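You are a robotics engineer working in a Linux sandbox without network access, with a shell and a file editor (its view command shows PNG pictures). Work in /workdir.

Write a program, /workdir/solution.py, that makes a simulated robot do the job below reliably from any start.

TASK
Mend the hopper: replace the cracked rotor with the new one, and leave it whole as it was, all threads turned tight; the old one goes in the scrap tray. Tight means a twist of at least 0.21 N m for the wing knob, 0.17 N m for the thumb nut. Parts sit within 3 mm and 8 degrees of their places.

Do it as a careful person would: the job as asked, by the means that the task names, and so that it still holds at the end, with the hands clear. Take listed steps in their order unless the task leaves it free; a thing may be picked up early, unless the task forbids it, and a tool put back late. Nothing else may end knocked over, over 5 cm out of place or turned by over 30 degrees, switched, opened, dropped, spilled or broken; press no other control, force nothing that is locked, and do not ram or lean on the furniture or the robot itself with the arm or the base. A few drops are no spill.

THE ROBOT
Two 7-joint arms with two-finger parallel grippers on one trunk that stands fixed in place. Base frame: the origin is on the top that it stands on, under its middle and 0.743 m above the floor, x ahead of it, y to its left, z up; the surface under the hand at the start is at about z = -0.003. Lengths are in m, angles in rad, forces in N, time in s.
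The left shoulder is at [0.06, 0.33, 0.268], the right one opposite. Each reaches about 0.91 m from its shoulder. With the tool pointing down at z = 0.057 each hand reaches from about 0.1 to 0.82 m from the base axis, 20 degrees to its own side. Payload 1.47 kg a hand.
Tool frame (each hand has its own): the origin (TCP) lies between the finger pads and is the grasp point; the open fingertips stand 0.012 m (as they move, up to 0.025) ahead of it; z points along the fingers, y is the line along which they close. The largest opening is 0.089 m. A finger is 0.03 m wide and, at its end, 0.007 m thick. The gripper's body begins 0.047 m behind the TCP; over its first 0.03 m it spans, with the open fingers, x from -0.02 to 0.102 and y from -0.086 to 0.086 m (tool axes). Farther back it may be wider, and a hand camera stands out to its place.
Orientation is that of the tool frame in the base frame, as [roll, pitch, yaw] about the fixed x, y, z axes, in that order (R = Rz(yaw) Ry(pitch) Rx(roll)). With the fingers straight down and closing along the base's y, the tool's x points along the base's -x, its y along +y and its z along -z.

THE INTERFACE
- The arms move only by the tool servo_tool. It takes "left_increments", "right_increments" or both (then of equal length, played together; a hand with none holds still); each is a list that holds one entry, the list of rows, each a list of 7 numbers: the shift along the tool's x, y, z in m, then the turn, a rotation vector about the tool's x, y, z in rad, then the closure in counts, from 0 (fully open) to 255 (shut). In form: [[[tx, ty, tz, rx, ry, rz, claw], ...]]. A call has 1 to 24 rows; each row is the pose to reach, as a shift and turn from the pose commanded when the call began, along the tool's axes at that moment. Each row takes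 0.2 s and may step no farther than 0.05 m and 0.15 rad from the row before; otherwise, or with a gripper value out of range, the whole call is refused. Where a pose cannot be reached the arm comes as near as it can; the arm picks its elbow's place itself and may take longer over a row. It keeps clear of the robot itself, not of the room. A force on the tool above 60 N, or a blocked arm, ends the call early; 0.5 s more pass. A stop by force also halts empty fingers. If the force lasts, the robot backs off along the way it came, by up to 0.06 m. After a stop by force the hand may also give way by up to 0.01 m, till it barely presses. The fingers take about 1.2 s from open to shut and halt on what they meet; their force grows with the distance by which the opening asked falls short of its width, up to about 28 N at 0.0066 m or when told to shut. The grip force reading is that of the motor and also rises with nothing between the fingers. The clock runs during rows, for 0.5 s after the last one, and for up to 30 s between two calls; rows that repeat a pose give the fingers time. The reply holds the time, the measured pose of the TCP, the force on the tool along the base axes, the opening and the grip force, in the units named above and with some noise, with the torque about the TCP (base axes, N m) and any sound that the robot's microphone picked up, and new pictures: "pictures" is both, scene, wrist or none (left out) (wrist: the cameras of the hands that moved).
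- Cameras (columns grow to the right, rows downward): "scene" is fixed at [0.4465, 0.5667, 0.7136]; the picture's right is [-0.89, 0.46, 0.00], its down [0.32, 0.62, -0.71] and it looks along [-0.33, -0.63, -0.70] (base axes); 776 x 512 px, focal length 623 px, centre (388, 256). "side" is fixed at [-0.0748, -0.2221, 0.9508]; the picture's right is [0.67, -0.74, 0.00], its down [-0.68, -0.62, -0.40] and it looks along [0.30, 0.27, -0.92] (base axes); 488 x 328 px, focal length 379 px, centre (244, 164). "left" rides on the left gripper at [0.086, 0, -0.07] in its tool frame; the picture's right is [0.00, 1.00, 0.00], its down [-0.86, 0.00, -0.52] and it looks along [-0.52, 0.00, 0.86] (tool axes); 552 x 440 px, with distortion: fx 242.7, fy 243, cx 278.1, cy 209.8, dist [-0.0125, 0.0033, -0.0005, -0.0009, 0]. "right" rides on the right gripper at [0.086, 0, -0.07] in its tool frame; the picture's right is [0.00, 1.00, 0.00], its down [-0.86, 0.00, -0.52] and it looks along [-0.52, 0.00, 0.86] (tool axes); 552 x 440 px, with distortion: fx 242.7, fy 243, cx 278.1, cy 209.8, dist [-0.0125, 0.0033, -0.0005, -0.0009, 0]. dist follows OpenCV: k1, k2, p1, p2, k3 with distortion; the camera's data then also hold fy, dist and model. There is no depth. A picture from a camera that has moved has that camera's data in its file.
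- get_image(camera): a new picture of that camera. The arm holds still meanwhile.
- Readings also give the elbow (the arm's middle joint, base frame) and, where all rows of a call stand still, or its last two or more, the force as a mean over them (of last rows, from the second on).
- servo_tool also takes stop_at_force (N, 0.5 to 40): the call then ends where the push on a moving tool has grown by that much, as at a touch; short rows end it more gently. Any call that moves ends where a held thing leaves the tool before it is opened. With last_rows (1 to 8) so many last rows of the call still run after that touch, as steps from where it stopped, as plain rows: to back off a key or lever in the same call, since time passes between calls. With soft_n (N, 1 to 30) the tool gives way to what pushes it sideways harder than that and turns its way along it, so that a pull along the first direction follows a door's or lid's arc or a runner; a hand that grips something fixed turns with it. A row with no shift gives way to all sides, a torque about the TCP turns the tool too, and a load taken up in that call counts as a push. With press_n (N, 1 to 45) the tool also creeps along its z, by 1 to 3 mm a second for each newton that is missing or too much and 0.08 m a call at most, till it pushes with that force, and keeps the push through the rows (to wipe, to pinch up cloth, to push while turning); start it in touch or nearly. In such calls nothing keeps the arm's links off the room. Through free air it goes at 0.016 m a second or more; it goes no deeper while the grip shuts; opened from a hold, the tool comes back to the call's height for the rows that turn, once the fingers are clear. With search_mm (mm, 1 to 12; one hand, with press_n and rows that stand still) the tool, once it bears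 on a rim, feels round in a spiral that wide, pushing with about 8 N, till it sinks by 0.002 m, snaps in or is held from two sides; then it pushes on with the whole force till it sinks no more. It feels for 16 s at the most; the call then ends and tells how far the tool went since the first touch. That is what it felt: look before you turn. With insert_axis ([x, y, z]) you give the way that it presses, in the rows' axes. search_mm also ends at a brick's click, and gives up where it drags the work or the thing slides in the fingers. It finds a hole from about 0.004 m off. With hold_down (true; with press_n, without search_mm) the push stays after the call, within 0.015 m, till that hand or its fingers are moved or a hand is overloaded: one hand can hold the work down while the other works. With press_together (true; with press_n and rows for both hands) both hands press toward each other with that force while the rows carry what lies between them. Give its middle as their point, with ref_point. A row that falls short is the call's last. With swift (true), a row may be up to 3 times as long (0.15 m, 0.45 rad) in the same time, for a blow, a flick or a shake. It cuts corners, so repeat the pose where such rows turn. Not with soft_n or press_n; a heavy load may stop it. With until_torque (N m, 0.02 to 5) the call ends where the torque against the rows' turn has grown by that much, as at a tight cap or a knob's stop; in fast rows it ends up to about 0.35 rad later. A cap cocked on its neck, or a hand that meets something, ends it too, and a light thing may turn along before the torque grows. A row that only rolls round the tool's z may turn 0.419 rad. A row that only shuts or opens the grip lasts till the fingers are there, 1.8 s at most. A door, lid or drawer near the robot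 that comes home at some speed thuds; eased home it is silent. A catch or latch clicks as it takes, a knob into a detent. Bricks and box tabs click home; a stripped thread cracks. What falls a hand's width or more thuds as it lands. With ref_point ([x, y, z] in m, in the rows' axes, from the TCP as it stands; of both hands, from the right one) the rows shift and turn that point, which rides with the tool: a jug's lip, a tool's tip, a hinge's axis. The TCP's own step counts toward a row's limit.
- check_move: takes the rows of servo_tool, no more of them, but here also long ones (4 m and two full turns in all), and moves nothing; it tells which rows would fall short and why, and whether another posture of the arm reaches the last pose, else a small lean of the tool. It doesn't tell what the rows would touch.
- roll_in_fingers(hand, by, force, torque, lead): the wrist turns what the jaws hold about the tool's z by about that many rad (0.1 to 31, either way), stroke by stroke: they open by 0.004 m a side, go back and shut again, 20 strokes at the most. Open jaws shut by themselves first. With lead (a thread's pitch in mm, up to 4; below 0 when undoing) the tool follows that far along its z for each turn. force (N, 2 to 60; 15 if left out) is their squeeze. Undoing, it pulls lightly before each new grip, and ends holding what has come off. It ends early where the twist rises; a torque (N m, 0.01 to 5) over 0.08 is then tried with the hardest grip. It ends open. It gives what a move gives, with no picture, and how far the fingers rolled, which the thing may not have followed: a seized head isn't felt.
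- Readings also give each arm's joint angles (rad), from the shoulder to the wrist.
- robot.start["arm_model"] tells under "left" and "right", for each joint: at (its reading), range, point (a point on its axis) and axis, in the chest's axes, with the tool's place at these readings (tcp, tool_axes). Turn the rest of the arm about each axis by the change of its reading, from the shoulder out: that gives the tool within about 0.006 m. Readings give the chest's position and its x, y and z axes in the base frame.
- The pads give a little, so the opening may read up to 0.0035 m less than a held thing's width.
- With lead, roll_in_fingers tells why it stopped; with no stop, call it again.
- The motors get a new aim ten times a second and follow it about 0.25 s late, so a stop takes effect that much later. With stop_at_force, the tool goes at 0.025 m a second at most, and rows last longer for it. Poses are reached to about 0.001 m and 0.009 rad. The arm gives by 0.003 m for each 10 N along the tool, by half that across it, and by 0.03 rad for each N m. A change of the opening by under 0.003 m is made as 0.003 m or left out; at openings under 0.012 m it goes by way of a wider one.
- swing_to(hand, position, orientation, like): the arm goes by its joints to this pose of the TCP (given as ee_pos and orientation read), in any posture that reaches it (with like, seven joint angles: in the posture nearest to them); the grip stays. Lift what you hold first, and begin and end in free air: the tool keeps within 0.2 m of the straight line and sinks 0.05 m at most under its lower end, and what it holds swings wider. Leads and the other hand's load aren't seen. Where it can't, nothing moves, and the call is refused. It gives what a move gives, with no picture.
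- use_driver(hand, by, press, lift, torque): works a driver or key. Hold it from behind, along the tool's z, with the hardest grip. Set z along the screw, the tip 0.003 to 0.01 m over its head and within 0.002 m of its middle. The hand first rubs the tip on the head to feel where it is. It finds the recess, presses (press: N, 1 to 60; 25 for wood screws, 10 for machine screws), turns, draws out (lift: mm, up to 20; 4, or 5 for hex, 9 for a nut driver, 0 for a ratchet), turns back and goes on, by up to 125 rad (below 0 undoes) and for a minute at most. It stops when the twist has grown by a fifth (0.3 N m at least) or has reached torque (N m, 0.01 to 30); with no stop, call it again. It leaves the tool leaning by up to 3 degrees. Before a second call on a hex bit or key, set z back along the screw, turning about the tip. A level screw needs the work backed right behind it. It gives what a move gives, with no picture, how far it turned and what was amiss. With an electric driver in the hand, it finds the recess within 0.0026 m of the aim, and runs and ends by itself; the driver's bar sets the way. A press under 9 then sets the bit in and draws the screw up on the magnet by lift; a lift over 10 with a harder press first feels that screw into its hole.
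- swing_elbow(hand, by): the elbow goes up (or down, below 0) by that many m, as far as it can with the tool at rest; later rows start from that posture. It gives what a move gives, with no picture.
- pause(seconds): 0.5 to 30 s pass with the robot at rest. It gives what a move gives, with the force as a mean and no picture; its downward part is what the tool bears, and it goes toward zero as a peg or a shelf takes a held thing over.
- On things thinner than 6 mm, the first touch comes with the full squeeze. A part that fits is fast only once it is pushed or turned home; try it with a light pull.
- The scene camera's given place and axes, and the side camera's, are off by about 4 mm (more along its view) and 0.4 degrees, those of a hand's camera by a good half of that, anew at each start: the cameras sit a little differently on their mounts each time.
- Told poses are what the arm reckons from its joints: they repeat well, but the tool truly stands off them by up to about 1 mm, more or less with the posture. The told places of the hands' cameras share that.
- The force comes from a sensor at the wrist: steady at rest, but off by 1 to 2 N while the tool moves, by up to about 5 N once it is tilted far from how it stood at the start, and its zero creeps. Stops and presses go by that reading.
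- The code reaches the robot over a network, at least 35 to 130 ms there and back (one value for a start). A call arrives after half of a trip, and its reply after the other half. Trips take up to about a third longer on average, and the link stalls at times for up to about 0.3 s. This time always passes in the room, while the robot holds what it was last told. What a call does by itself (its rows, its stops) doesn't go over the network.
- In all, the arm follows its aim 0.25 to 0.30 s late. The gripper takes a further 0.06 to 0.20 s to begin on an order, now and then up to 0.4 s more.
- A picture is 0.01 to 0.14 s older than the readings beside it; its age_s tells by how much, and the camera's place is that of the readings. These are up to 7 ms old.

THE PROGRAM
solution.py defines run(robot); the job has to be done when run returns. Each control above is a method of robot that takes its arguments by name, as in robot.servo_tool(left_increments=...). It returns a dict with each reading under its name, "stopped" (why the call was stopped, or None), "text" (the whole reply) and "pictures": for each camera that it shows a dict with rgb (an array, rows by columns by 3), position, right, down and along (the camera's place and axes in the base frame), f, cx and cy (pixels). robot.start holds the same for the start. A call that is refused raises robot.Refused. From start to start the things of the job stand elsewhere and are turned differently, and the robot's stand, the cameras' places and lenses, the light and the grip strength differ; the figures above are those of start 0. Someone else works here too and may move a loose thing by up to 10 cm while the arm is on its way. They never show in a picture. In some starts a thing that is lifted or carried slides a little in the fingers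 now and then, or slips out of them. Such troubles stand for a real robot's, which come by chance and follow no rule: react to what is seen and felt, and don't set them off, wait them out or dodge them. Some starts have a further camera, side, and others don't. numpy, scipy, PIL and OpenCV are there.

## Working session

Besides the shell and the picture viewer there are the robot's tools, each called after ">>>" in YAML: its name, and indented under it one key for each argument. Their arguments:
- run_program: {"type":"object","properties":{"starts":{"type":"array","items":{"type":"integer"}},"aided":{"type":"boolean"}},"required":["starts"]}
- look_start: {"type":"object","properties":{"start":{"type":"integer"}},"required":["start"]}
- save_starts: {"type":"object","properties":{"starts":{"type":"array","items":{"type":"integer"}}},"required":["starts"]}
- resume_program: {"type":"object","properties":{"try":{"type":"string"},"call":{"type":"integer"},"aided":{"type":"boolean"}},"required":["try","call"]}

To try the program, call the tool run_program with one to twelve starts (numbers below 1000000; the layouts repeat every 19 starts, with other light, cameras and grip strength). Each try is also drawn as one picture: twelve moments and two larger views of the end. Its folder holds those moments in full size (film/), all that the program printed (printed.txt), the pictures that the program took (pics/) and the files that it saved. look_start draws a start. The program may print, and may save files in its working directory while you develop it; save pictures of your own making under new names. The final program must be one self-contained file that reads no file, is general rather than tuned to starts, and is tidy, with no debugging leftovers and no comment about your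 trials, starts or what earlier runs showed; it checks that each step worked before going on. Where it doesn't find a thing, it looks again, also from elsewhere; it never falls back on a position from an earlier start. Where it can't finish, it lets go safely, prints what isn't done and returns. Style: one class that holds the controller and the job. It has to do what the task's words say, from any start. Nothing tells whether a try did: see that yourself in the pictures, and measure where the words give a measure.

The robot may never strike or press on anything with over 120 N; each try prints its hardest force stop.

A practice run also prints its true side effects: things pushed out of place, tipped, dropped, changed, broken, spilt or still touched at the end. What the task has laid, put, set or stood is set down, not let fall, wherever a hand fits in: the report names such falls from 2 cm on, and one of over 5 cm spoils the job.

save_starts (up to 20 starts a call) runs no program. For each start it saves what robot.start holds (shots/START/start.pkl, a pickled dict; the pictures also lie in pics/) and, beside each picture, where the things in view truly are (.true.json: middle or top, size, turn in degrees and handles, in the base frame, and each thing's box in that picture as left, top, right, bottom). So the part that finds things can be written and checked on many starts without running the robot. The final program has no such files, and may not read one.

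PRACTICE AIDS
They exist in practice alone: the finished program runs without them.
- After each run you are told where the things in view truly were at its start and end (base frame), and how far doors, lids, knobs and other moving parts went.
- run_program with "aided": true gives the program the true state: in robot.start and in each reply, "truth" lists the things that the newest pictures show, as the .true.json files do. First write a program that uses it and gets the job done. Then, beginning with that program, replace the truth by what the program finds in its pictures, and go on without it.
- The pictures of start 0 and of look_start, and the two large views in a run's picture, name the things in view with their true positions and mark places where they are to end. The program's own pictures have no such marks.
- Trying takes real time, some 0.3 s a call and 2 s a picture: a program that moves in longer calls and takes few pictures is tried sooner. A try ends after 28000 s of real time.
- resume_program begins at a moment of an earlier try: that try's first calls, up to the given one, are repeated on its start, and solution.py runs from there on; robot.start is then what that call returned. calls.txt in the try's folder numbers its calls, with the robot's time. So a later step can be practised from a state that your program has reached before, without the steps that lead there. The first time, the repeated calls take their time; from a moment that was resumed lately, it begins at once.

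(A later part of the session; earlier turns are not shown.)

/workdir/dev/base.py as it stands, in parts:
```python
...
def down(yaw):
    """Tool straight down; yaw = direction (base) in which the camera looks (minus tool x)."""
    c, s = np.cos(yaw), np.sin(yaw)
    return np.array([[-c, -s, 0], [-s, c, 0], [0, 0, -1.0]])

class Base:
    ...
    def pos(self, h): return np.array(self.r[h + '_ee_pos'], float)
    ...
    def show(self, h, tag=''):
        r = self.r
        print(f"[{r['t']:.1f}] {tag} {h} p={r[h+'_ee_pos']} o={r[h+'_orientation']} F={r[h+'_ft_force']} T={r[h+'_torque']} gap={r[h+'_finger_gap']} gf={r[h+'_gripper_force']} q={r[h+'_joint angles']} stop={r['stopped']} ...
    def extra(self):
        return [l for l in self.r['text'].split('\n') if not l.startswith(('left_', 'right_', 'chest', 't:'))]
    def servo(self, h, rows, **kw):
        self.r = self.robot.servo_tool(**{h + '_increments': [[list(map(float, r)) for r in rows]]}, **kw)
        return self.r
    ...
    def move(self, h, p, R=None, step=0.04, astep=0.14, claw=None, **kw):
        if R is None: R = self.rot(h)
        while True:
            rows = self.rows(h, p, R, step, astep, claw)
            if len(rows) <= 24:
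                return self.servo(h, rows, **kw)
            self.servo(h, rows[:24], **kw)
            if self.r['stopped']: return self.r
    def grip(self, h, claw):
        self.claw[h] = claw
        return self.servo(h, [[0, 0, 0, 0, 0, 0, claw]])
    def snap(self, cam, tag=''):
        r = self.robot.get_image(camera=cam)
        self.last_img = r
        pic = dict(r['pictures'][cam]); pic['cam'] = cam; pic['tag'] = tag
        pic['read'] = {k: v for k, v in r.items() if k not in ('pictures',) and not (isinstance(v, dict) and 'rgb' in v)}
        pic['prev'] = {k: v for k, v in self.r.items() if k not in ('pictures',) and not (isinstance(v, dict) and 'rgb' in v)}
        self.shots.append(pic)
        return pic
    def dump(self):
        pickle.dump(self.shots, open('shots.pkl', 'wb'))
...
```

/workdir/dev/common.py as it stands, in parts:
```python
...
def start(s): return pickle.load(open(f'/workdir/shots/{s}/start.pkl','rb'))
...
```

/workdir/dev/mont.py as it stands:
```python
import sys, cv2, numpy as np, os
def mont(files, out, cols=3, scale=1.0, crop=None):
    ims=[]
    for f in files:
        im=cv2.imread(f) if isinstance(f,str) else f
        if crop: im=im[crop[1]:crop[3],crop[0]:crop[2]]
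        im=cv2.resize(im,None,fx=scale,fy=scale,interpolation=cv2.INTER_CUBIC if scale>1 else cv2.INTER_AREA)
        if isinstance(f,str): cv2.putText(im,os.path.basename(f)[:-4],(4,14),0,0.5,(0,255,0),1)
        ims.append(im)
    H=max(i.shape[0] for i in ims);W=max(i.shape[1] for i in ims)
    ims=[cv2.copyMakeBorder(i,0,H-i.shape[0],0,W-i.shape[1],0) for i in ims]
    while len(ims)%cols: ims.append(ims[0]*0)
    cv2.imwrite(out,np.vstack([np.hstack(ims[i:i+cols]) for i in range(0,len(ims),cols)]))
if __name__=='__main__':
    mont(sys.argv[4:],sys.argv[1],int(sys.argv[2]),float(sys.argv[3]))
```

View /workdir/pics/a.png

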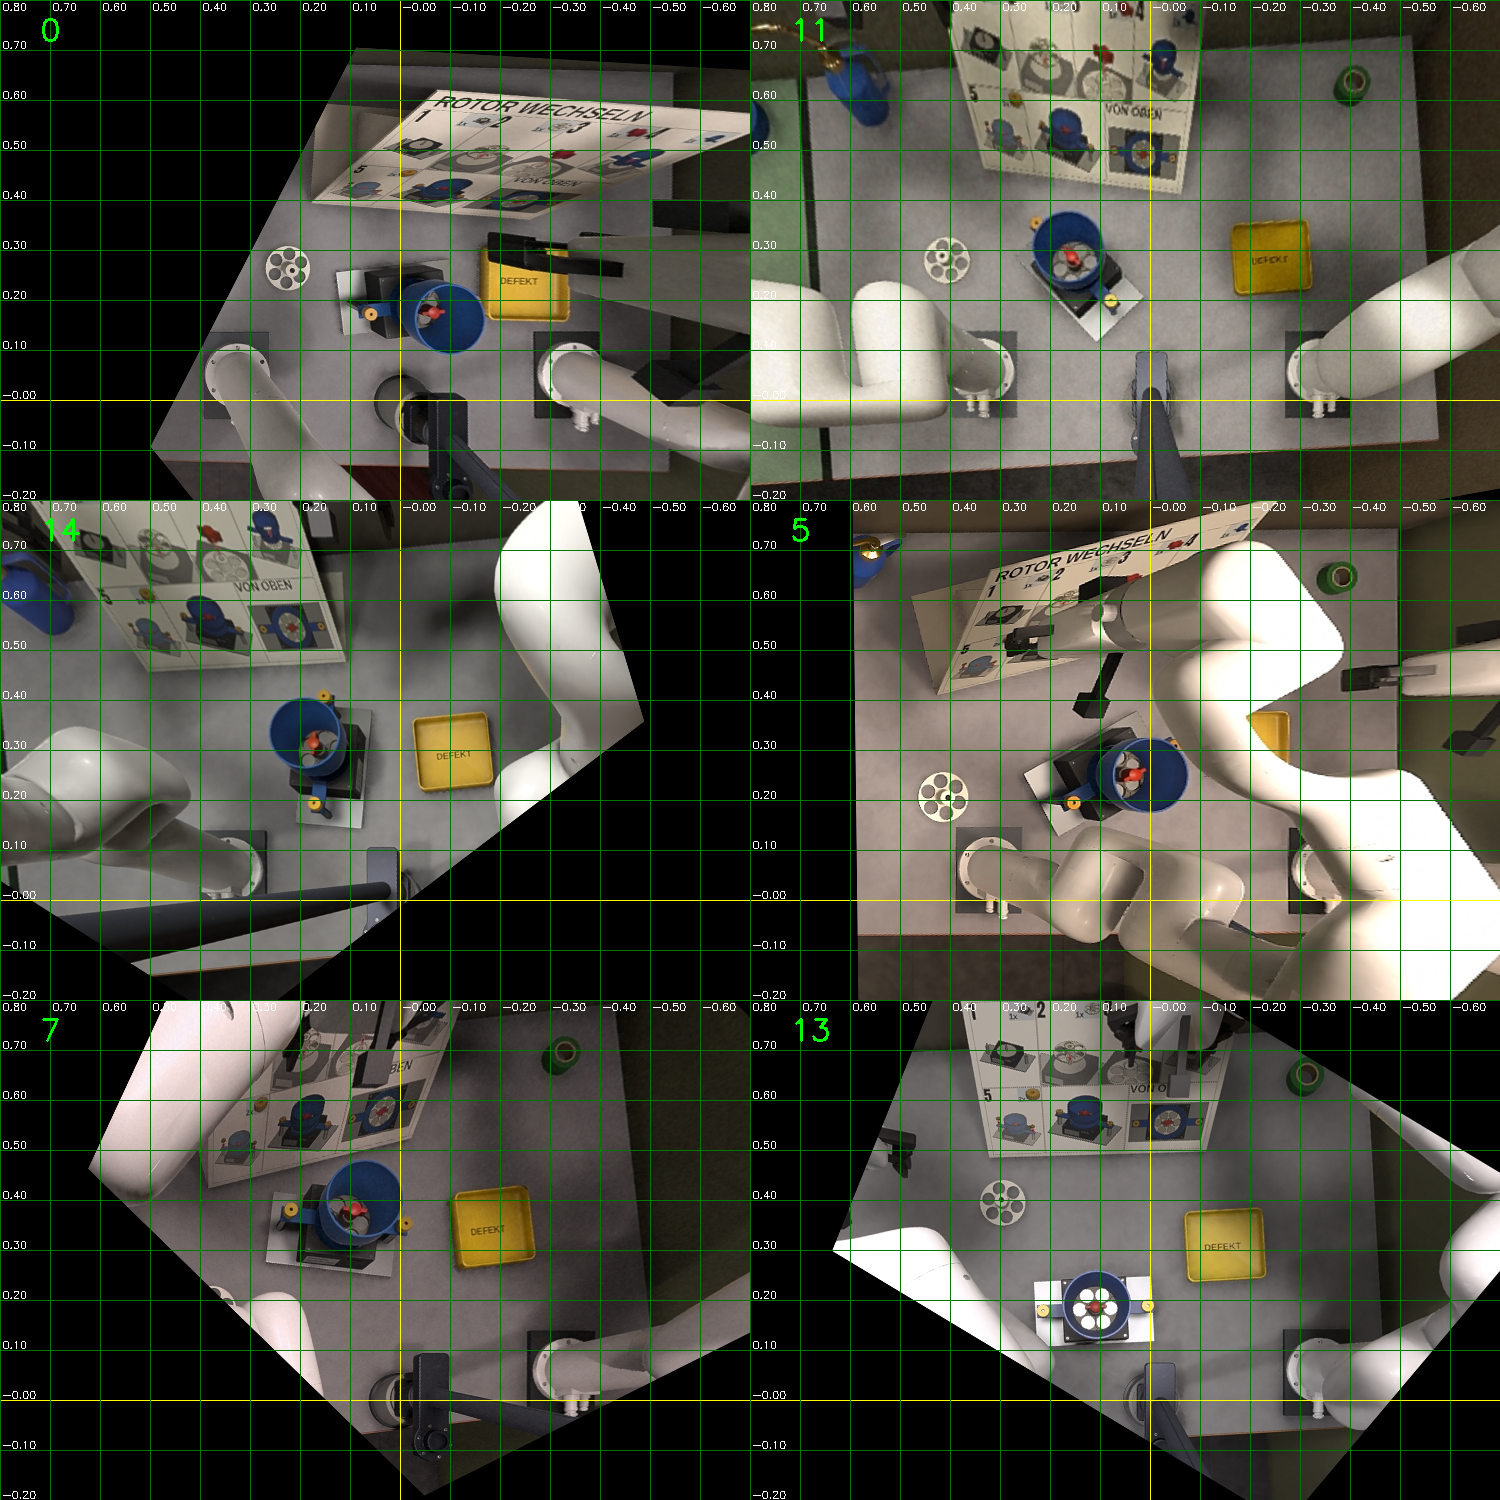

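```bash
cd /workdir; cat > dev/kin.py <<'EOF'
class Kin:
    def __init__(self, start, h):
        m = start['arm_model'][h]
        self.at = np.array(m['at']); self.lim = np.array(m['range'])
        o = np.array(start['chest position']); A = np.array(start['chest axes']).T
        self.pt = np.array(m['point']) @ A.T + o
        self.ax = np.array(m['axis']) @ A.T; self.ax /= np.linalg.norm(self.ax, axis=1)[:, None]
        self.tcp = A @ m['tcp'] + o; self.R = Rot.from_matrix(A @ np.array(m['tool_axes']).T).as_matrix()
    def fk(self, q):
        R, t = np.eye(3), np.zeros(3); P, A = [], []
        for i in range(7):
            P.append(R @ self.pt[i] + t); A.append(R @ self.ax[i])
            Ri = cv2.Rodrigues(self.ax[i] * (q[i] - self.at[i]))[0]
            t = t + R @ (self.pt[i] - Ri @ self.pt[i]); R = R @ Ri
        return R @ self.tcp + t, R @ self.R, np.array(P), np.array(A)
    def ik(self, p, R, q, fix=2):
        q = np.array(q, float); free = [i for i in range(7) if i != fix]
        for _ in range(100):
            x, Rx, P, A = self.fk(q)
            e = np.r_[p - x, 0.3 * cv2.Rodrigues(R @ Rx.T)[0].ravel()]
            if np.linalg.norm(e) < 1e-5: break
            J = np.r_[np.cross(A, x - P).T, 0.3 * A.T][:, free]
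            d = J.T @ np.linalg.solve(J @ J.T + 1e-4 * np.eye(6), e)
            q[free] += d * min(1, 0.4 / np.abs(d).max())
        else: return None
        q = np.where(self.lim[:, 1] + self.lim[:, 0] < 0.1, (q + np.pi) % (2 * np.pi) - np.pi, q)
        return q
    def plane(self, h, p, R, q3=0.0):
        s = -1 if h == 'left' else 1
        b = np.arctan2(p[1] - self.pt[0][1], p[0] - self.pt[0][0])
        yaw = np.arctan2(-R[1, 0], -R[0, 0])
        q7 = (s * (b - yaw) + 2 * np.pi) % (2 * np.pi) - np.pi
        return self.ik(np.array(p), R, [s * b, 0, q3, 2.2, 0, 1.0, q7])
EOF
cat > dev/e2.py <<'EOF'
def run(robot):
    b = Base(robot); K = {h: Kin(robot.start, h) for h in ('left', 'right')}
    def swing(h, p, R, like=None):
        kw = {} if like is None else {'like': [float(v) for v in like]}
        print('like', None if like is None else np.round(like, 2))
        try:
            b.r = robot.swing_to(hand=h, position=[float(v) for v in p], orientation=[float(v) for v in Rot.from_matrix(R).as_euler('xyz')], **kw)
            b.show(h, 'swing'); print(b.extra(), 'fk err', np.round(K[h].fk(b.r[h+'_joint angles'])[0] - b.pos(h), 4))
        except robot.Refused as e: print('refused', e)
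    def check(h, p, R):
        rows = b.rows(h, p, R, 10, 10)
        r = robot.check_move(**{h + '_increments': [[list(map(float, x)) for x in rows]]})
        print('check', p, {k: v for k, v in r.items() if k != 'text'}); print('   ', r['text'])
    h = 'right'; p = [0.42, -0.27, 0.5]; R = down(2.0); swing(h, p, R, K[h].plane(h, p, R))
    h = 'left'; p = [0.25, 0.05, 0.3]; R = down(2.2); swing(h, p, R, K[h].plane(h, p, R))
    b.snap(h); b.snap('right')
    for y in (1.2, 0.2, 1.2, 2.2, 3.2, 4.2, 3.2, 2.2):
        b.move(h, p, down(y)); b.show(h, y)
    for r in (0.3, 0.26, 0.24, 0.22, 0.2, 0.16, 0.12):
        check(h, [0.06 + r * 0.8, 0.33 - r * 0.6, 0.03], down(1.0))
    p = [0.268, 0.227, 0.2]; R = down(1.0); swing(h, p, R, K[h].plane(h, p, R))
    for z in (0.15, 0.1, 0.07):
        b.move(h, [0.268, 0.227, z]); b.show(h); print(b.extra())
    b.snap('scene'); b.snap('side')
    b.move(h, [0.268, 0.227, 0.2])
    p = [0.2, 0.36, 0.15]; R = down(1.57); swing(h, p, R)
    b.snap('scene'); b.snap('side')
    check(h, [0.2, 0.36, 0.03], R)
    check(h, [0.18, 0.36, 0.03], R)
    b.dump()
EOF
cat dev/base.py dev/kin.py dev/e2.py > solution.py
```

```text
(no output)
```

>>> run_program:
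  starts: [0]

```text
start 0: the program ran to its end; ended at 41 s after 31 calls; force stops 0; side effects: none; picture: runs/003_start0/film.png
truly, at the start (base frame, m): hopper base middle [0.211, 0.012, 0.038], turned -83.0 degrees; rotor middle [0.268, 0.227, 0.009], turned -66.0 degrees; hopper bowl middle [0.211, 0.012, 0.082], turned -83.0 degrees; wing knob middle [0.211, 0.012, 0.079], turned -83.0 degrees; thumb nut middle [0.2, 0.106, 0.057], turned -83.0 degrees; thumb nut middle [0.222, -0.083, 0.057], turned -83.0 degrees; cracked rotor middle [0.211, 0.012, 0.058], turned -83.0 degrees; scrap tray top [0.242, -0.232, 0.001], turned -91.0 degrees; leaflet middle [0.48, -0.043, 0.135], turned -94.0 degrees; scrap tray middle [0.242, -0.232, 0.009], turned -91.0 degrees
truly, at the end (base frame, m): hopper base middle [0.211, 0.012, 0.038], turned -83.0 degrees; rotor middle [0.268, 0.227, 0.009], turned -66.0 degrees; hopper bowl middle [0.211, 0.012, 0.082], turned -83.0 degrees; wing knob middle [0.211, 0.012, 0.079], turned -83.0 degrees; thumb nut middle [0.2, 0.106, 0.057], turned -83.0 degrees; thumb nut middle [0.222, -0.083, 0.057], turned -83.0 degrees; cracked rotor middle [0.211, 0.012, 0.058], turned -83.0 degrees; scrap tray top [0.242, -0.232, 0.001], turned -91.0 degrees
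 end (1 is at the shoulder); short by 0.061 m and 0.209 rad; no clear posture reaches the last pose from here)', 'pictures': {}}
    left hand would fall short: row 1 (row 1: joint 2, 4 at its end (1 is at the shoulder); short by 0.061 m and 0.209 rad; no clear posture reaches the last pose from here)
like [ 0.46 -0.88  0.    2.81 -0.    1.21 -1.68]
[30.8] swing left p=[0.2681, 0.227, 0.2] o=[3.14, 0.004, -2.142] F=[0.0, -0.2, -0.1] T=[0.02, 0.0, 0.0] gap=0.0887 gf=0.0 q=[0.475, -0.876, -0.012, 2.808, -0.012, 1.21, -1.67] stop=None
[] fk err [ 0.0001 -0.0002  0.0006]
[31.9]  left p=[0.2679, 0.2263, 0.1496] o=[3.138, 0.004, -2.142] F=[0.0, -0.2, -0.1] T=[0.03, 0.0, 0.0] gap=0.0887 gf=0.0 q=[0.48, -0.812, -0.014, 2.927, -0.016, 1.028, -1.663] stop=None
["left joints allow a turn about the tool's z of: [2.443, -5.585]"]
[33.0]  left p=[0.2681, 0.2269, 0.0999] o=[3.138, 0.004, -2.142] F=[-0.1, 0.1, -0.3] T=[0.0, -0.01, -0.01] gap=0.0887 gf=0.1 q=[0.48, -0.679, -0.023, 3.018, -0.024, 0.806, -1.662] stop=None
["left joints allow a turn about the tool's z of: [2.269, -5.411]"]
[33.8]  left p=[0.2676, 0.2275, 0.0698] o=[3.138, 0.004, -2.142] F=[-0.3, 0.3, -0.5] T=[-0.04, -0.04, 0.0] gap=0.0887 gf=0.1 q=[0.48, -0.562, -0.026, 3.058, -0.028, 0.649, -1.66] stop=None
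["left joints allow a turn about the tool's z of: [2.094, -3.665]"]
like None
[40.9] swing left p=[0.2003, 0.3595, 0.1497] o=[3.142, 0.0, -1.569] F=[0.4, 0.2, -0.1] T=[-0.02, 0.06, 0.0] gap=0.0887 gf=0.1 q=[1.162, 1.4, -2.292, 2.918, -2.307, -1.55, -0.241] stop=None
[] fk err [ 0.0004 -0.0001  0.0002]
check [0.2, 0.36, 0.03] {'stopped': None, 'left hand would fall short': "row 1 (row 1: the arm would meet the robot's body; short by 0.112 m and 0.0 rad; no clear posture reaches the last pose from here; it does with the tool turned by [0.0, 0.262, 0.0] rad about the base axes)", 'pictures': {}}
    left hand would fall short: row 1 (row 1: the arm would meet the robot's body; short by 0.112 m and 0.0 rad; no clear posture reaches the last pose from here; it does with the tool turned by [0.0, 0.262, 0.0] rad about the base axes)
check [0.18, 0.36, 0.03] {'stopped': None, 'left hand would fall short': "row 1 (row 1: the arm would meet the robot's body; short by 0.116 m and 0.0 rad; no clear posture reaches the last pose from here)", 'pictures': {}}
    left hand would fall short: row 1 (row 1: the arm would meet the robot's body; short by 0.116 m and 0.0 rad; no clear posture reaches the last pose from here)
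```

```bash
cd /workdir; d=$(ls -d runs/* | tail -1); echo $d; cut -c1-600 $d/printed.txt | sed -e 's/ F=.*gf=[0-9.]*//'
```

```text
runs/003_start0
like [ 0.17 -0.22  0.    1.47  0.    1.89  1.31]
[5.0] swing right p=[0.42, -0.2696, 0.5] o=[3.142, -0.001, -1.142] q=[0.213, -0.216, -0.037, 1.468, -0.009, 1.89, 1.316] stop=None
[] fk err [ 0.0004 -0.0005 -0.0004]
like [ 0.97 -0.48  0.    2.29 -0.    1.33  0.03]
[8.8] swing left p=[0.2502, 0.0502, 0.3002] o=[-3.138, 0.0, -0.944] q=[0.939, -0.48, 0.03, 2.288, 0.01, 1.333, 0.019] stop=None
[] fk err [ 0.0002 -0.0002  0.    ]
[11.2] 1.2 left p=[0.2499, 0.0499, 0.2997] o=[3.137, 0.002, -1.941] q=[1.114, -0.48, -0.113, 2.285, -0.051, 1.339, -0.915] stop=None
[13.6] 0.2 left p=[0.2497, 0.0497, 0.3001] o=[-3.136, -0.003, -2.942] q=[1.328, -0.506, -0.283, 2.288, -0.136, 1.34, -1.833] stop=None
[15.8] 1.2 left p=[0.2503, 0.0505, 0.3003] o=[-3.14, 0.0, -1.938] q=[1.134, -0.487, -0.127, 2.288, -0.063, 1.335, -0.901] stop=None
[18.2] 2.2 left p=[0.2496, 0.0491, 0.2996] o=[3.141, 0.002, -0.942] q=[0.92, -0.478, 0.045, 2.286, 0.021, 1.333, 0.012] stop=None
[20.5] 3.2 left p=[0.2501, 0.0505, 0.3] o=[-3.142, -0.002, 0.059] q=[0.733, -0.492, 0.192, 2.29, 0.093, 1.337, 0.941] stop=None
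[22.8] 4.2 left p=[0.2502, 0.0504, 0.3003] o=[3.14, 0.0, 1.059] q=[0.538, -0.517, 0.346, 2.285, 0.173, 1.349, 1.862] stop=None
[25.0] 3.2 left p=[0.2502, 0.05, 0.2998] o=[-3.14, 0.0, 0.052] q=[0.726, -0.49, 0.199, 2.286, 0.094, 1.339, 0.932] stop=None
[27.3] 2.2 left p=[0.2499, 0.0491, 0.2999] o=[-3.14, 0.0, -0.939] q=[0.93, -0.478, 0.037, 2.288, 0.017, 1.332, 0.021] stop=None
check [0.3, 0.15000000000000002, 0.03] {'stopped': None, 'every row is in reach': '', 'pictures': {}}
    every row is in reach
check [0.268, 0.17400000000000002, 0.03] {'stopped': None, 'every row is in reach': '', 'pictures': {}}
    every row is in reach
check [0.252, 0.18600000000000003, 0.03] {'stopped': None, 'every row is in reach': '', 'pictures': {}}
    every row is in reach
check [0.23600000000000002, 0.198, 0.03] {'stopped': None, 'every row is in reach': '', 'pictures': {}}
    every row is in reach
check [0.22000000000000003, 0.21000000000000002, 0.03] {'stopped': None, 'every row is in reach': '', 'pictures': {}}
    every row is in reach
check [0.188, 0.234, 0.03] {'stopped': None, 'left hand would fall short': "row 1 (row 1: the arm would meet the robot's body; short by 0.028 m and 0.105 rad; no clear posture reaches the last pose from here; it does with the tool turned by [-0.052, 0.262, 0.0] rad about the base axes)", 'pictures': {}}
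    left hand would fall short: row 1 (row 1: the arm would meet the robot's body; short by 0.028 m and 0.105 rad; no clear posture reaches the last pose from here; it does with the tool turned by [-0.052, 0.262, 0.0] rad about the base axes)
check [0.156, 0.258, 0.03] {'stopped': None, 'left hand would fall short': 'row 1 (row 1: joint 2, 4 at its end (1 is at the shoulder); short by 0.061 m and 0.209 rad; no clear posture reaches the last pose from here)', 'pictures': {}}
    left hand would fall short: row 1 (row 1: joint 2, 4 at its end (1 is at the shoulder); short by 0.061 m and 0.209 rad; no clear posture reaches the last pose from here)
like [ 0.46 -0.88  0.    2.81 -0.    1.21 -1.68]
[30.8] swing left p=[0.2681, 0.227, 0.2] o=[3.14, 0.004, -2.142] q=[0.475, -0.876, -0.012, 2.808, -0.012, 1.21, -1.67] stop=None
[] fk err [ 0.0001 -0.0002  0.0006]
[31.9]  left p=[0.2679, 0.2263, 0.1496] o=[3.138, 0.004, -2.142] q=[0.48, -0.812, -0.014, 2.927, -0.016, 1.028, -1.663] stop=None
["left joints allow a turn about the tool's z of: [2.443, -5.585]"]
[33.0]  left p=[0.2681, 0.2269, 0.0999] o=[3.138, 0.004, -2.142] q=[0.48, -0.679, -0.023, 3.018, -0.024, 0.806, -1.662] stop=None
["left joints allow a turn about the tool's z of: [2.269, -5.411]"]
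[33.8]  left p=[0.2676, 0.2275, 0.0698] o=[3.138, 0.004, -2.142] q=[0.48, -0.562, -0.026, 3.058, -0.028, 0.649, -1.66] stop=None
["left joints allow a turn about the tool's z of: [2.094, -3.665]"]
like None
[40.9] swing left p=[0.2003, 0.3595, 0.1497] o=[3.142, 0.0, -1.569] q=[1.162, 1.4, -2.292, 2.918, -2.307, -1.55, -0.241] stop=None
[] fk err [ 0.0004 -0.0001  0.0002]
check [0.2, 0.36, 0.03] {'stopped': None, 'left hand would fall short': "row 1 (row 1: the arm would meet the robot's body; short by 0.112 m and 0.0 rad; no clear posture reaches the last pose from here; it does with the tool turned by [0.0, 0.262, 0.0] rad about the base axes)", 'pictures': {}}
    left hand would fall short: row 1 (row 1: the arm would meet the robot's body; short by 0.112 m and 0.0 rad; no clear posture reaches the last pose from here; it does with the tool turned by [0.0, 0.262, 0.0] rad about the base axes)
check [0.18, 0.36, 0.03] {'stopped': None, 'left hand would fall short': "row 1 (row 1: the arm would meet the robot's body; short by 0.116 m and 0.0 rad; no clear posture reaches the last pose from here)", 'pictures': {}}
    left hand would fall short: row 1 (row 1: the arm would meet the robot's body; short by 0.116 m and 0.0 rad; no clear posture reaches the last pose from here)
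```

```bash
cd /workdir; cat >> dev/kin.py <<'EOF'

class B2(Base):
    def __init__(self, robot, arm_model=None):
        super().__init__(robot)
        st = robot.start if 'arm_model' in robot.start else pickle.load(open('/workdir/shots/0/start.pkl', 'rb'))
        self.K = {h: Kin(st, h) for h in ('left', 'right')}
        for h in self.claw: self.claw[h] = self.counts(self.r[h + '_finger_gap']) if self.r[h + '_gripper_force'] < 5 else 255
    def counts(self, gap): return float(np.clip(255 * (1 - gap / 0.0887), 0, 255))
    def swing(self, h, p, R, like=None):
        if like is None: like = self.K[h].plane(h, p, R)
        self.r = self.robot.swing_to(hand=h, position=[float(v) for v in p], orientation=[float(v) for v in Rot.from_matrix(R).as_euler('xyz')], like=[float(v) for v in like])
    def roll(self, h, **kw):
        self.r = self.robot.roll_in_fingers(hand=h, **kw); self.show(h, f'roll {kw}'); print('    ', self.extra())
    def tr(self, *names, cam='scene'):
        r = self.robot.get_image(camera=cam)
        for t in r.get('truth', []):
            if t['name'] in names and 'centre' in t: print('      truth', t['name'], t['centre'], t['yaw'], t['tilt'], t['foot_top_z'])
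EOF
cat > dev/e3.py <<'EOF'
def run(robot):
    b = B2(robot)
    b.swing('right', [0.40, -0.29, 0.55], down(2.2))
    h = 'left'; Y = np.radians(97); n = np.array([0.222, -0.083, 0.057])
    b.swing(h, [n[0], n[1], 0.25], down(Y)); b.show(h)
    b.move(h, [n[0], n[1], 0.12], down(Y), claw=150); b.snap(h)
    b.move(h, [n[0], n[1], 0.078], down(Y), step=0.01); b.show(h); b.snap(h); b.snap('side')
    b.grip(h, 255); b.show(h); b.snap(h); b.tr('thumb nut', cam=h)
    b.roll(h, by=-1.0, force=40, lead=-1.0); b.tr('thumb nut', cam=h)
    b.roll(h, by=-6.28, lead=-1.0); b.tr('thumb nut', cam=h)
    b.roll(h, by=-6.28, lead=-1.0); b.tr('thumb nut', cam=h)
    b.roll(h, by=-31, lead=-1.0); b.tr('thumb nut', cam=h)
    b.snap(h)
    b.dump()
EOF
cat dev/base.py dev/kin.py dev/e3.py > solution.py; cat > dev/last.sh <<'EOF'
#!/bin/bash
d=$(ls -d /workdir/runs/* | tail -1); echo $d; cut -c1-${1:-400} $d/printed.txt
EOF
chmod +x dev/last.sh
```

```text
(no output)
```

>>> run_program:
  starts: [0]
  aided: true

```text
start 0: the program ran to its end; ended at 69 s after 19 calls; force stops 0; side effects: none; picture: runs/004_start0/film.png
truly, at the start (base frame, m): hopper base middle [0.211, 0.012, 0.038], turned -83.0 degrees; rotor middle [0.268, 0.227, 0.009], turned -66.0 degrees; hopper bowl middle [0.211, 0.012, 0.082], turned -83.0 degrees; wing knob middle [0.211, 0.012, 0.079], turned -83.0 degrees; thumb nut middle [0.2, 0.106, 0.057], turned -83.0 degrees; thumb nut middle [0.222, -0.083, 0.057], turned -83.0 degrees; cracked rotor middle [0.211, 0.012, 0.058], turned -83.0 degrees; scrap tray top [0.242, -0.232, 0.001], turned -91.0 degrees; leaflet middle [0.48, -0.043, 0.135], turned -94.0 degrees; scrap tray middle [0.242, -0.232, 0.009],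 turned -91.0 degrees
truly, at the end (base frame, m): hopper base middle [0.208, 0.013, 0.038], turned -85.0 degrees; rotor middle [0.268, 0.227, 0.009], turned -66.0 degrees; hopper bowl middle [0.207, 0.013, 0.082], turned -85.0 degrees; wing knob middle [0.208, 0.013, 0.079], turned -85.0 degrees; thumb nut middle [0.199, 0.108, 0.057], turned -85.0 degrees; thumb nut middle [0.216, -0.082, 0.057], turned 12.0 degrees; cracked rotor middle [0.208, 0.013, 0.058], turned -85.0 degrees; scrap tray top [0.242, -0.232, 0.001], turned -91.0 degrees; scrap tray middle [0.242, -0.232, 0.009], turned -91.0 degrees; leaflet middle [0.48, -0.043, 0.135], turned -94.0 degrees
 o=[-3.14, 0.003, -1.452] F=[0.0, 0.1, -0.1] T=[-0.01, 0.01, 0.0] gap=0.0887 gf=0.1 q=[1.08, -0.096, 0.115, 2.082, 0.01, 1.157, -0.262] stop=None
[11.3]  left p=[0.2216, -0.0827, 0.0789] o=[3.14, -0.003, -1.447] F=[-0.1, -0.3, 0.4] T=[0.05, 0.0, 0.0] gap=0.0364 gf=0.0 q=[1.162, 0.152, 0.035, 2.334, -0.005, 0.653, -0.244] stop=None
[13.0]  left p=[0.2216, -0.0825, 0.0784] o=[3.14, -0.003, -1.447] F=[-0.9, -0.2, 0.1] T=[0.05, -0.12, -0.05] gap=0.0231 gf=28.1 q=[1.162, 0.154, 0.035, 2.334, -0.005, 0.651, -0.246] stop=None
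      truth thumb nut [0.2, 0.106, 0.057] -83.0 0 [0.05, 0.064]
      truth thumb nut [0.222, -0.083, 0.057] -83.0 0 [0.05, 0.064]
[28.6] roll {'by': -1.0, 'force': 40, 'lead': -1.0} left p=[0.221, -0.083, 0.0791] o=[3.142, -0.002, -0.876] F=[0.2, -0.1, -0.3] T=[0.02, 0.03, 0.0] gap=0.0354 gf=0.1 q=[1.162, 0.152, 0.037, 2.332, -0.009, 0.654, 0.33] stop=None
     ['fingers rolled: -0.995', 'strokes: 2']
      truth thumb nut [0.2, 0.107, 0.057] -84.0 0 [0.05, 0.064]
      truth thumb nut [0.221, -0.083, 0.057] -25.0 0 [0.05, 0.064]
[42.2] roll {'by': -6.28, 'lead': -1.0} left p=[0.2254, -0.0854, 0.0831] o=[-3.112, 0.045, -0.359] F=[1.6, -1.9, 2.0] T=[0.12, 0.05, -0.09] gap=0.0347 gf=0.0 q=[1.173, 0.183, 0.016, 2.262, 0.016, 0.749, 0.815] stop=it turns too hard, or the strokes slip, at about 1.25 N m
     ['fingers rolled: -0.384', 'strokes: 2', 'stopped: it turns too hard, or the strokes slip, at about 1.25 N m']
      truth thumb nut [0.199, 0.107, 0.057] -85.0 0 [0.05, 0.064]
      truth thumb nut [0.217, -0.082, 0.057] -6.0 0 [0.05, 0.064]
[66.0] roll {'by': -6.28, 'lead': -1.0} left p=[0.2246, -0.0886, 0.0901] o=[-3.091, 0.03, -0.044] F=[-0.1, 0.1, 0.0] T=[-0.01, -0.02, 0.0] gap=0.0 gf=21.9 q=[1.185, 0.18, 0.009, 2.241, 0.007, 0.778, 1.145] stop=the grip shut on nothing
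     ['fingers rolled: -0.349', 'strokes: 1', 'stopped: the grip shut on nothing']
      truth thumb nut [0.199, 0.108, 0.057] -85.0 0 [0.05, 0.064]
      truth thumb nut [0.216, -0.082, 0.057] 12.0 0 [0.05, 0.064]
[68.2] roll {'by': -31, 'lead': -1.0} left p=[0.2246, -0.0886, 0.0901] o=[-3.091, 0.03, -0.044] F=[0.1, -0.1, 0.0] T=[0.02, 0.01, 0.0] gap=0.0 gf=21.9 q=[1.185, 0.18, 0.009, 2.241, 0.007, 0.778, 1.145] stop=the jaws are shut, and hold nothing
     ['fingers rolled: 0.0', 'strokes: 0', 'stopped: the jaws are shut, and hold nothing']
      truth thumb nut [0.199, 0.108, 0.057] -85.0 0 [0.05, 0.064]
      truth thumb nut [0.216, -0.082, 0.057] 12.0 0 [0.05, 0.064]
```

```bash
cd /workdir; dev/last.sh 700
```

```text
/workdir/runs/004_start0
[8.1]  left p=[0.2214, -0.0836, 0.2497] o=[-3.14, 0.003, -1.452] F=[0.0, 0.1, -0.1] T=[-0.01, 0.01, 0.0] gap=0.0887 gf=0.1 q=[1.08, -0.096, 0.115, 2.082, 0.01, 1.157, -0.262] stop=None
[11.3]  left p=[0.2216, -0.0827, 0.0789] o=[3.14, -0.003, -1.447] F=[-0.1, -0.3, 0.4] T=[0.05, 0.0, 0.0] gap=0.0364 gf=0.0 q=[1.162, 0.152, 0.035, 2.334, -0.005, 0.653, -0.244] stop=None
[13.0]  left p=[0.2216, -0.0825, 0.0784] o=[3.14, -0.003, -1.447] F=[-0.9, -0.2, 0.1] T=[0.05, -0.12, -0.05] gap=0.0231 gf=28.1 q=[1.162, 0.154, 0.035, 2.334, -0.005, 0.651, -0.246] stop=None
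      truth thumb nut [0.2, 0.106, 0.057] -83.0 0 [0.05, 0.064]
      truth thumb nut [0.222, -0.083, 0.057] -83.0 0 [0.05, 0.064]
[28.6] roll {'by': -1.0, 'force': 40, 'lead': -1.0} left p=[0.221, -0.083, 0.0791] o=[3.142, -0.002, -0.876] F=[0.2, -0.1, -0.3] T=[0.02, 0.03, 0.0] gap=0.0354 gf=0.1 q=[1.162, 0.152, 0.037, 2.332, -0.009, 0.654, 0.33] stop=None
     ['fingers rolled: -0.995', 'strokes: 2']
      truth thumb nut [0.2, 0.107, 0.057] -84.0 0 [0.05, 0.064]
      truth thumb nut [0.221, -0.083, 0.057] -25.0 0 [0.05, 0.064]
[42.2] roll {'by': -6.28, 'lead': -1.0} left p=[0.2254, -0.0854, 0.0831] o=[-3.112, 0.045, -0.359] F=[1.6, -1.9, 2.0] T=[0.12, 0.05, -0.09] gap=0.0347 gf=0.0 q=[1.173, 0.183, 0.016, 2.262, 0.016, 0.749, 0.815] stop=it turns too hard, or the strokes slip, at about 1.25 N m
     ['fingers rolled: -0.384', 'strokes: 2', 'stopped: it turns too hard, or the strokes slip, at about 1.25 N m']
      truth thumb nut [0.199, 0.107, 0.057] -85.0 0 [0.05, 0.064]
      truth thumb nut [0.217, -0.082, 0.057] -6.0 0 [0.05, 0.064]
[66.0] roll {'by': -6.28, 'lead': -1.0} left p=[0.2246, -0.0886, 0.0901] o=[-3.091, 0.03, -0.044] F=[-0.1, 0.1, 0.0] T=[-0.01, -0.02, 0.0] gap=0.0 gf=21.9 q=[1.185, 0.18, 0.009, 2.241, 0.007, 0.778, 1.145] stop=the grip shut on nothing
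     ['fingers rolled: -0.349', 'strokes: 1', 'stopped: the grip shut on nothing']
      truth thumb nut [0.199, 0.108, 0.057] -85.0 0 [0.05, 0.064]
      truth thumb nut [0.216, -0.082, 0.057] 12.0 0 [0.05, 0.064]
[68.2] roll {'by': -31, 'lead': -1.0} left p=[0.2246, -0.0886, 0.0901] o=[-3.091, 0.03, -0.044] F=[0.1, -0.1, 0.0] T=[0.02, 0.01, 0.0] gap=0.0 gf=21.9 q=[1.185, 0.18, 0.009, 2.241, 0.007, 0.778, 1.145] stop=the jaws are shut, and hold nothing
     ['fingers rolled: 0.0', 'strokes: 0', 'stopped: the jaws are shut, and hold nothing']
      truth thumb nut [0.199, 0.108, 0.057] -85.0 0 [0.05, 0.064]
      truth thumb nut [0.216, -0.082, 0.057] 12.0 0 [0.05, 0.064]
```

```bash
cd /workdir/runs/004_start0; ls pics film; python3 -c "
import sys; sys.path.insert(0,'/workdir/dev')
from mont import mont
import glob
f=sorted(glob.glob('pics/0*_left.png'))[1:]
mont([f[0],f[1],f[2],f[4],f[5],f[6]],'/workdir/pics/a.png',3,1.4,crop=(60,90,500,440))
"
```

```text
film:
00_0s.png
01_8s.png
02_8s.png
03_13s.png
04_13s.png
05_29s.png
06_29s.png
07_42s.png
08_42s.png
09_66s.png
10_66s.png
11_69s.png

pics:
000_left.json
000_left.png
000_right.json
000_right.png
000_scene.json
000_scene.png
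000_side.json
000_side.png
005_left.json
005_left.png
007_left.json
007_left.png
008_side.json
008_side.png
010_left.json
010_left.png
011_left.json
011_left.png
015_left.json
015_left.png
018_left.json
018_left.png
021_left.json
021_left.png
023_left.json
023_left.png
024_left.json
024_left.png
```

View /workdir/pics/a.png

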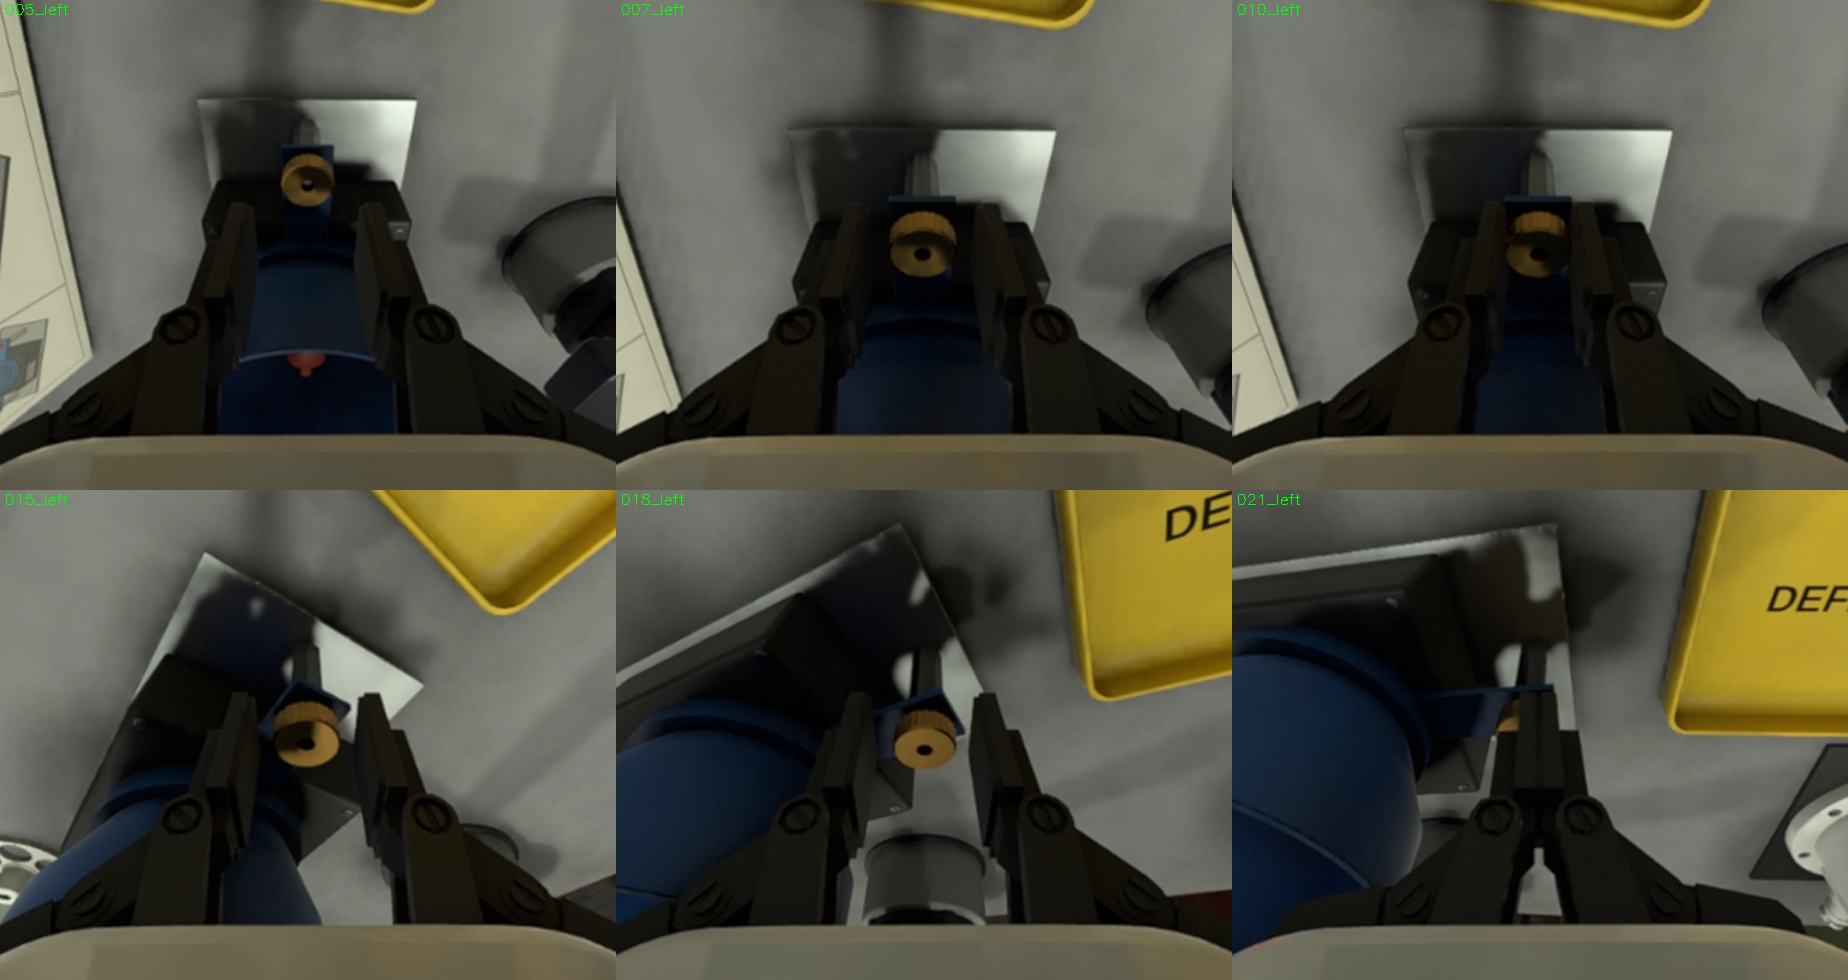

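```bash
cd /workdir; cat > dev/e4.py <<'EOF'
def run(robot):
    b = B2(robot); t0 = time.time()
    b.swing('right', [0.40, -0.29, 0.55], down(2.2))
    h = 'left'; Y = np.radians(97); n = np.array([0.222, -0.083, 0.057])
    b.swing(h, [n[0], n[1], 0.2], down(Y - 0.4))
    b.move(h, [n[0], n[1], 0.10], down(Y - 0.4), claw=160)
    b.move(h, [n[0], n[1], 0.079], down(Y - 0.4), step=0.01)
    b.move(h, [n[0], n[1], 0.079], down(Y - 0.4), step=0.01); b.show(h)
    for c in (186, 190, 194, 198, 204, 210):
        b.grip(h, c); b.show(h, c)
    for i in range(10):
        b.servo(h, [[0, 0, 0, 0, 0, -0.015, 210]]); b.show(h, 'turn')
    b.tr('thumb nut', 'hopper base', cam=h)
    print('real', time.time() - t0)
    b.servo(h, [[0, 0, 0, 0, 0, -0.3, 210], [0, 0, 0, 0, 0, -0.65, 210]]); b.show(h, 'turn')
    b.tr('thumb nut', 'hopper base', cam=h)
    for k in range(4):
        rows = []
        for i in range(3):
            z = -0.00013 * i
            rows += [[0, 0, z, 0, 0, 0, 165], [0, 0, z, 0, 0, 0.4, 165], [0, 0, z, 0, 0, 0.8, 165], [0, 0, z, 0, 0, 0.8, 165], [0, 0, z, 0, 0, 0.8, 200],
                     [0, 0, z, 0, 0, 0.4, 200], [0, 0, z - 0.00013, 0, 0, 0, 200], [0, 0, z - 0.00013, 0, 0, 0, 200]]
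        t1 = time.time()
        b.servo(h, rows); b.show(h, 'strokes'); print(b.extra(), 'real', time.time() - t1)
        t1 = time.time()
        b.tr('thumb nut', 'hopper base', cam=h); print('real pic', time.time() - t1)
    b.dump()
EOF
cat dev/base.py dev/kin.py dev/e4.py > solution.py
```

```text
(no output)
```

>>> run_program:
  starts: [0]
  aided: true

```text
start 0: the program ran to its end; ended at 61 s after 32 calls; force stops 0; side effects: hopper nut1 is still touched; picture: runs/005_start0/film.png
truly, at the start (base frame, m): hopper base middle [0.211, 0.012, 0.038], turned -83.0 degrees; rotor middle [0.268, 0.227, 0.009], turned -66.0 degrees; hopper bowl middle [0.211, 0.012, 0.082], turned -83.0 degrees; wing knob middle [0.211, 0.012, 0.079], turned -83.0 degrees; thumb nut middle [0.2, 0.106, 0.057], turned -83.0 degrees; thumb nut middle [0.222, -0.083, 0.057], turned -83.0 degrees; cracked rotor middle [0.211, 0.012, 0.058], turned -83.0 degrees; scrap tray top [0.242, -0.232, 0.001], turned -91.0 degrees; leaflet middle [0.48, -0.043, 0.135], turned -94.0 degrees; scrap tray middle [0.242, -0.232, 0.009], turned -91.0 degrees
truly, at the end (base frame, m): hopper base middle [0.211, 0.012, 0.038], turned -83.0 degrees; rotor middle [0.268, 0.227, 0.009], turned -66.0 degrees; hopper bowl middle [0.211, 0.012, 0.082], turned -83.0 degrees; wing knob middle [0.211, 0.012, 0.079], turned -83.0 degrees; thumb nut middle [0.2, 0.106, 0.057], turned -83.0 degrees; thumb nut middle [0.222, -0.083, 0.059], turned 138.0 degrees; cracked rotor middle [0.211, 0.012, 0.058], turned -83.0 degrees; scrap tray top [0.242, -0.232, 0.001], turned -91.0 degrees; scrap tray middle [0.242, -0.232, 0.009], turned -91.0 degrees; leaflet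 middle [0.48, -0.043, 0.135], turned -94.0 degrees
 -82.0 0 [0.05, 0.064]
real 33.933696031570435
[27.5] turn left p=[0.2218, -0.083, 0.0799] o=[-3.138, 0.001, -1.049] F=[0.0, 0.0, 0.3] T=[0.02, 0.08, 0.01] gap=0.0224 gf=26.3 q=[1.211, 0.154, -0.014, 2.327, 0.0, 0.663, 0.15] stop=None
      truth hopper base [0.211, 0.012, 0.038] -83.0 0 [-0.003, 0.078]
      truth thumb nut [0.2, 0.106, 0.057] -83.0 0 [0.05, 0.064]
      truth thumb nut [0.222, -0.083, 0.057] -45.0 0 [0.05, 0.064]
[36.6] strokes left p=[0.2218, -0.083, 0.0799] o=[-3.138, 0.003, -1.051] F=[0.5, 0.0, 0.1] T=[0.0, -0.01, 0.01] gap=0.0231 gf=18.0 q=[1.178, 0.155, 0.021, 2.323, -0.009, 0.667, 0.154] stop=None
["left joints allow a turn about the tool's z of: [3.316, -2.967]"] real 11.172240734100342
      truth hopper base [0.211, 0.012, 0.038] -83.0 0 [-0.003, 0.078]
      truth thumb nut [0.2, 0.106, 0.057] -83.0 0 [0.05, 0.064]
      truth thumb nut [0.222, -0.083, 0.058] 93.0 0 [0.051, 0.065]
real pic 0.7482423782348633
[44.6] strokes left p=[0.2221, -0.0832, 0.0802] o=[-3.141, -0.002, -1.049] F=[0.3, 0.2, 0.1] T=[-0.01, 0.02, 0.02] gap=0.0228 gf=17.8 q=[1.157, 0.152, 0.04, 2.33, -0.009, 0.66, 0.155] stop=None
["left joints allow a turn about the tool's z of: [3.316, -2.967]"] real 10.581932306289673
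      truth hopper base [0.211, 0.012, 0.038] -83.0 0 [-0.003, 0.078]
      truth thumb nut [0.2, 0.106, 0.057] -83.0 0 [0.05, 0.064]
      truth thumb nut [0.222, -0.083, 0.058] -134.0 0 [0.051, 0.065]
real pic 0.7951102256774902
[53.2] strokes left p=[0.2216, -0.0827, 0.0806] o=[-3.141, 0.001, -1.051] F=[-2.7, 0.9, 0.8] T=[0.03, 0.04, -0.02] gap=0.0231 gf=18.2 q=[1.218, 0.15, -0.021, 2.328, 0.007, 0.665, 0.143] stop=None
["left joints allow a turn about the tool's z of: [3.316, -2.967]"] real 11.178069114685059
      truth hopper base [0.211, 0.012, 0.038] -83.0 0 [-0.003, 0.078]
      truth thumb nut [0.2, 0.106, 0.057] -83.0 0 [0.05, 0.064]
      truth thumb nut [0.222, -0.083, 0.058] 3.0 0 [0.051, 0.065]
real pic 0.7465922832489014
[61.2] strokes left p=[0.2216, -0.0829, 0.0813] o=[-3.14, 0.003, -1.052] F=[0.0, 0.0, 0.3] T=[0.01, -0.01, 0.02] gap=0.0228 gf=18.4 q=[1.194, 0.15, 0.003, 2.327, -0.002, 0.668, 0.147] stop=None
["left joints allow a turn about the tool's z of: [3.316, -2.967]"] real 10.934856653213501
      truth hopper base [0.211, 0.012, 0.038] -83.0 0 [-0.003, 0.078]
      truth thumb nut [0.2, 0.106, 0.057] -83.0 0 [0.05, 0.064]
      truth thumb nut [0.222, -0.083, 0.059] 138.0 0 [0.052, 0.066]
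real pic 0.7619161605834961
```

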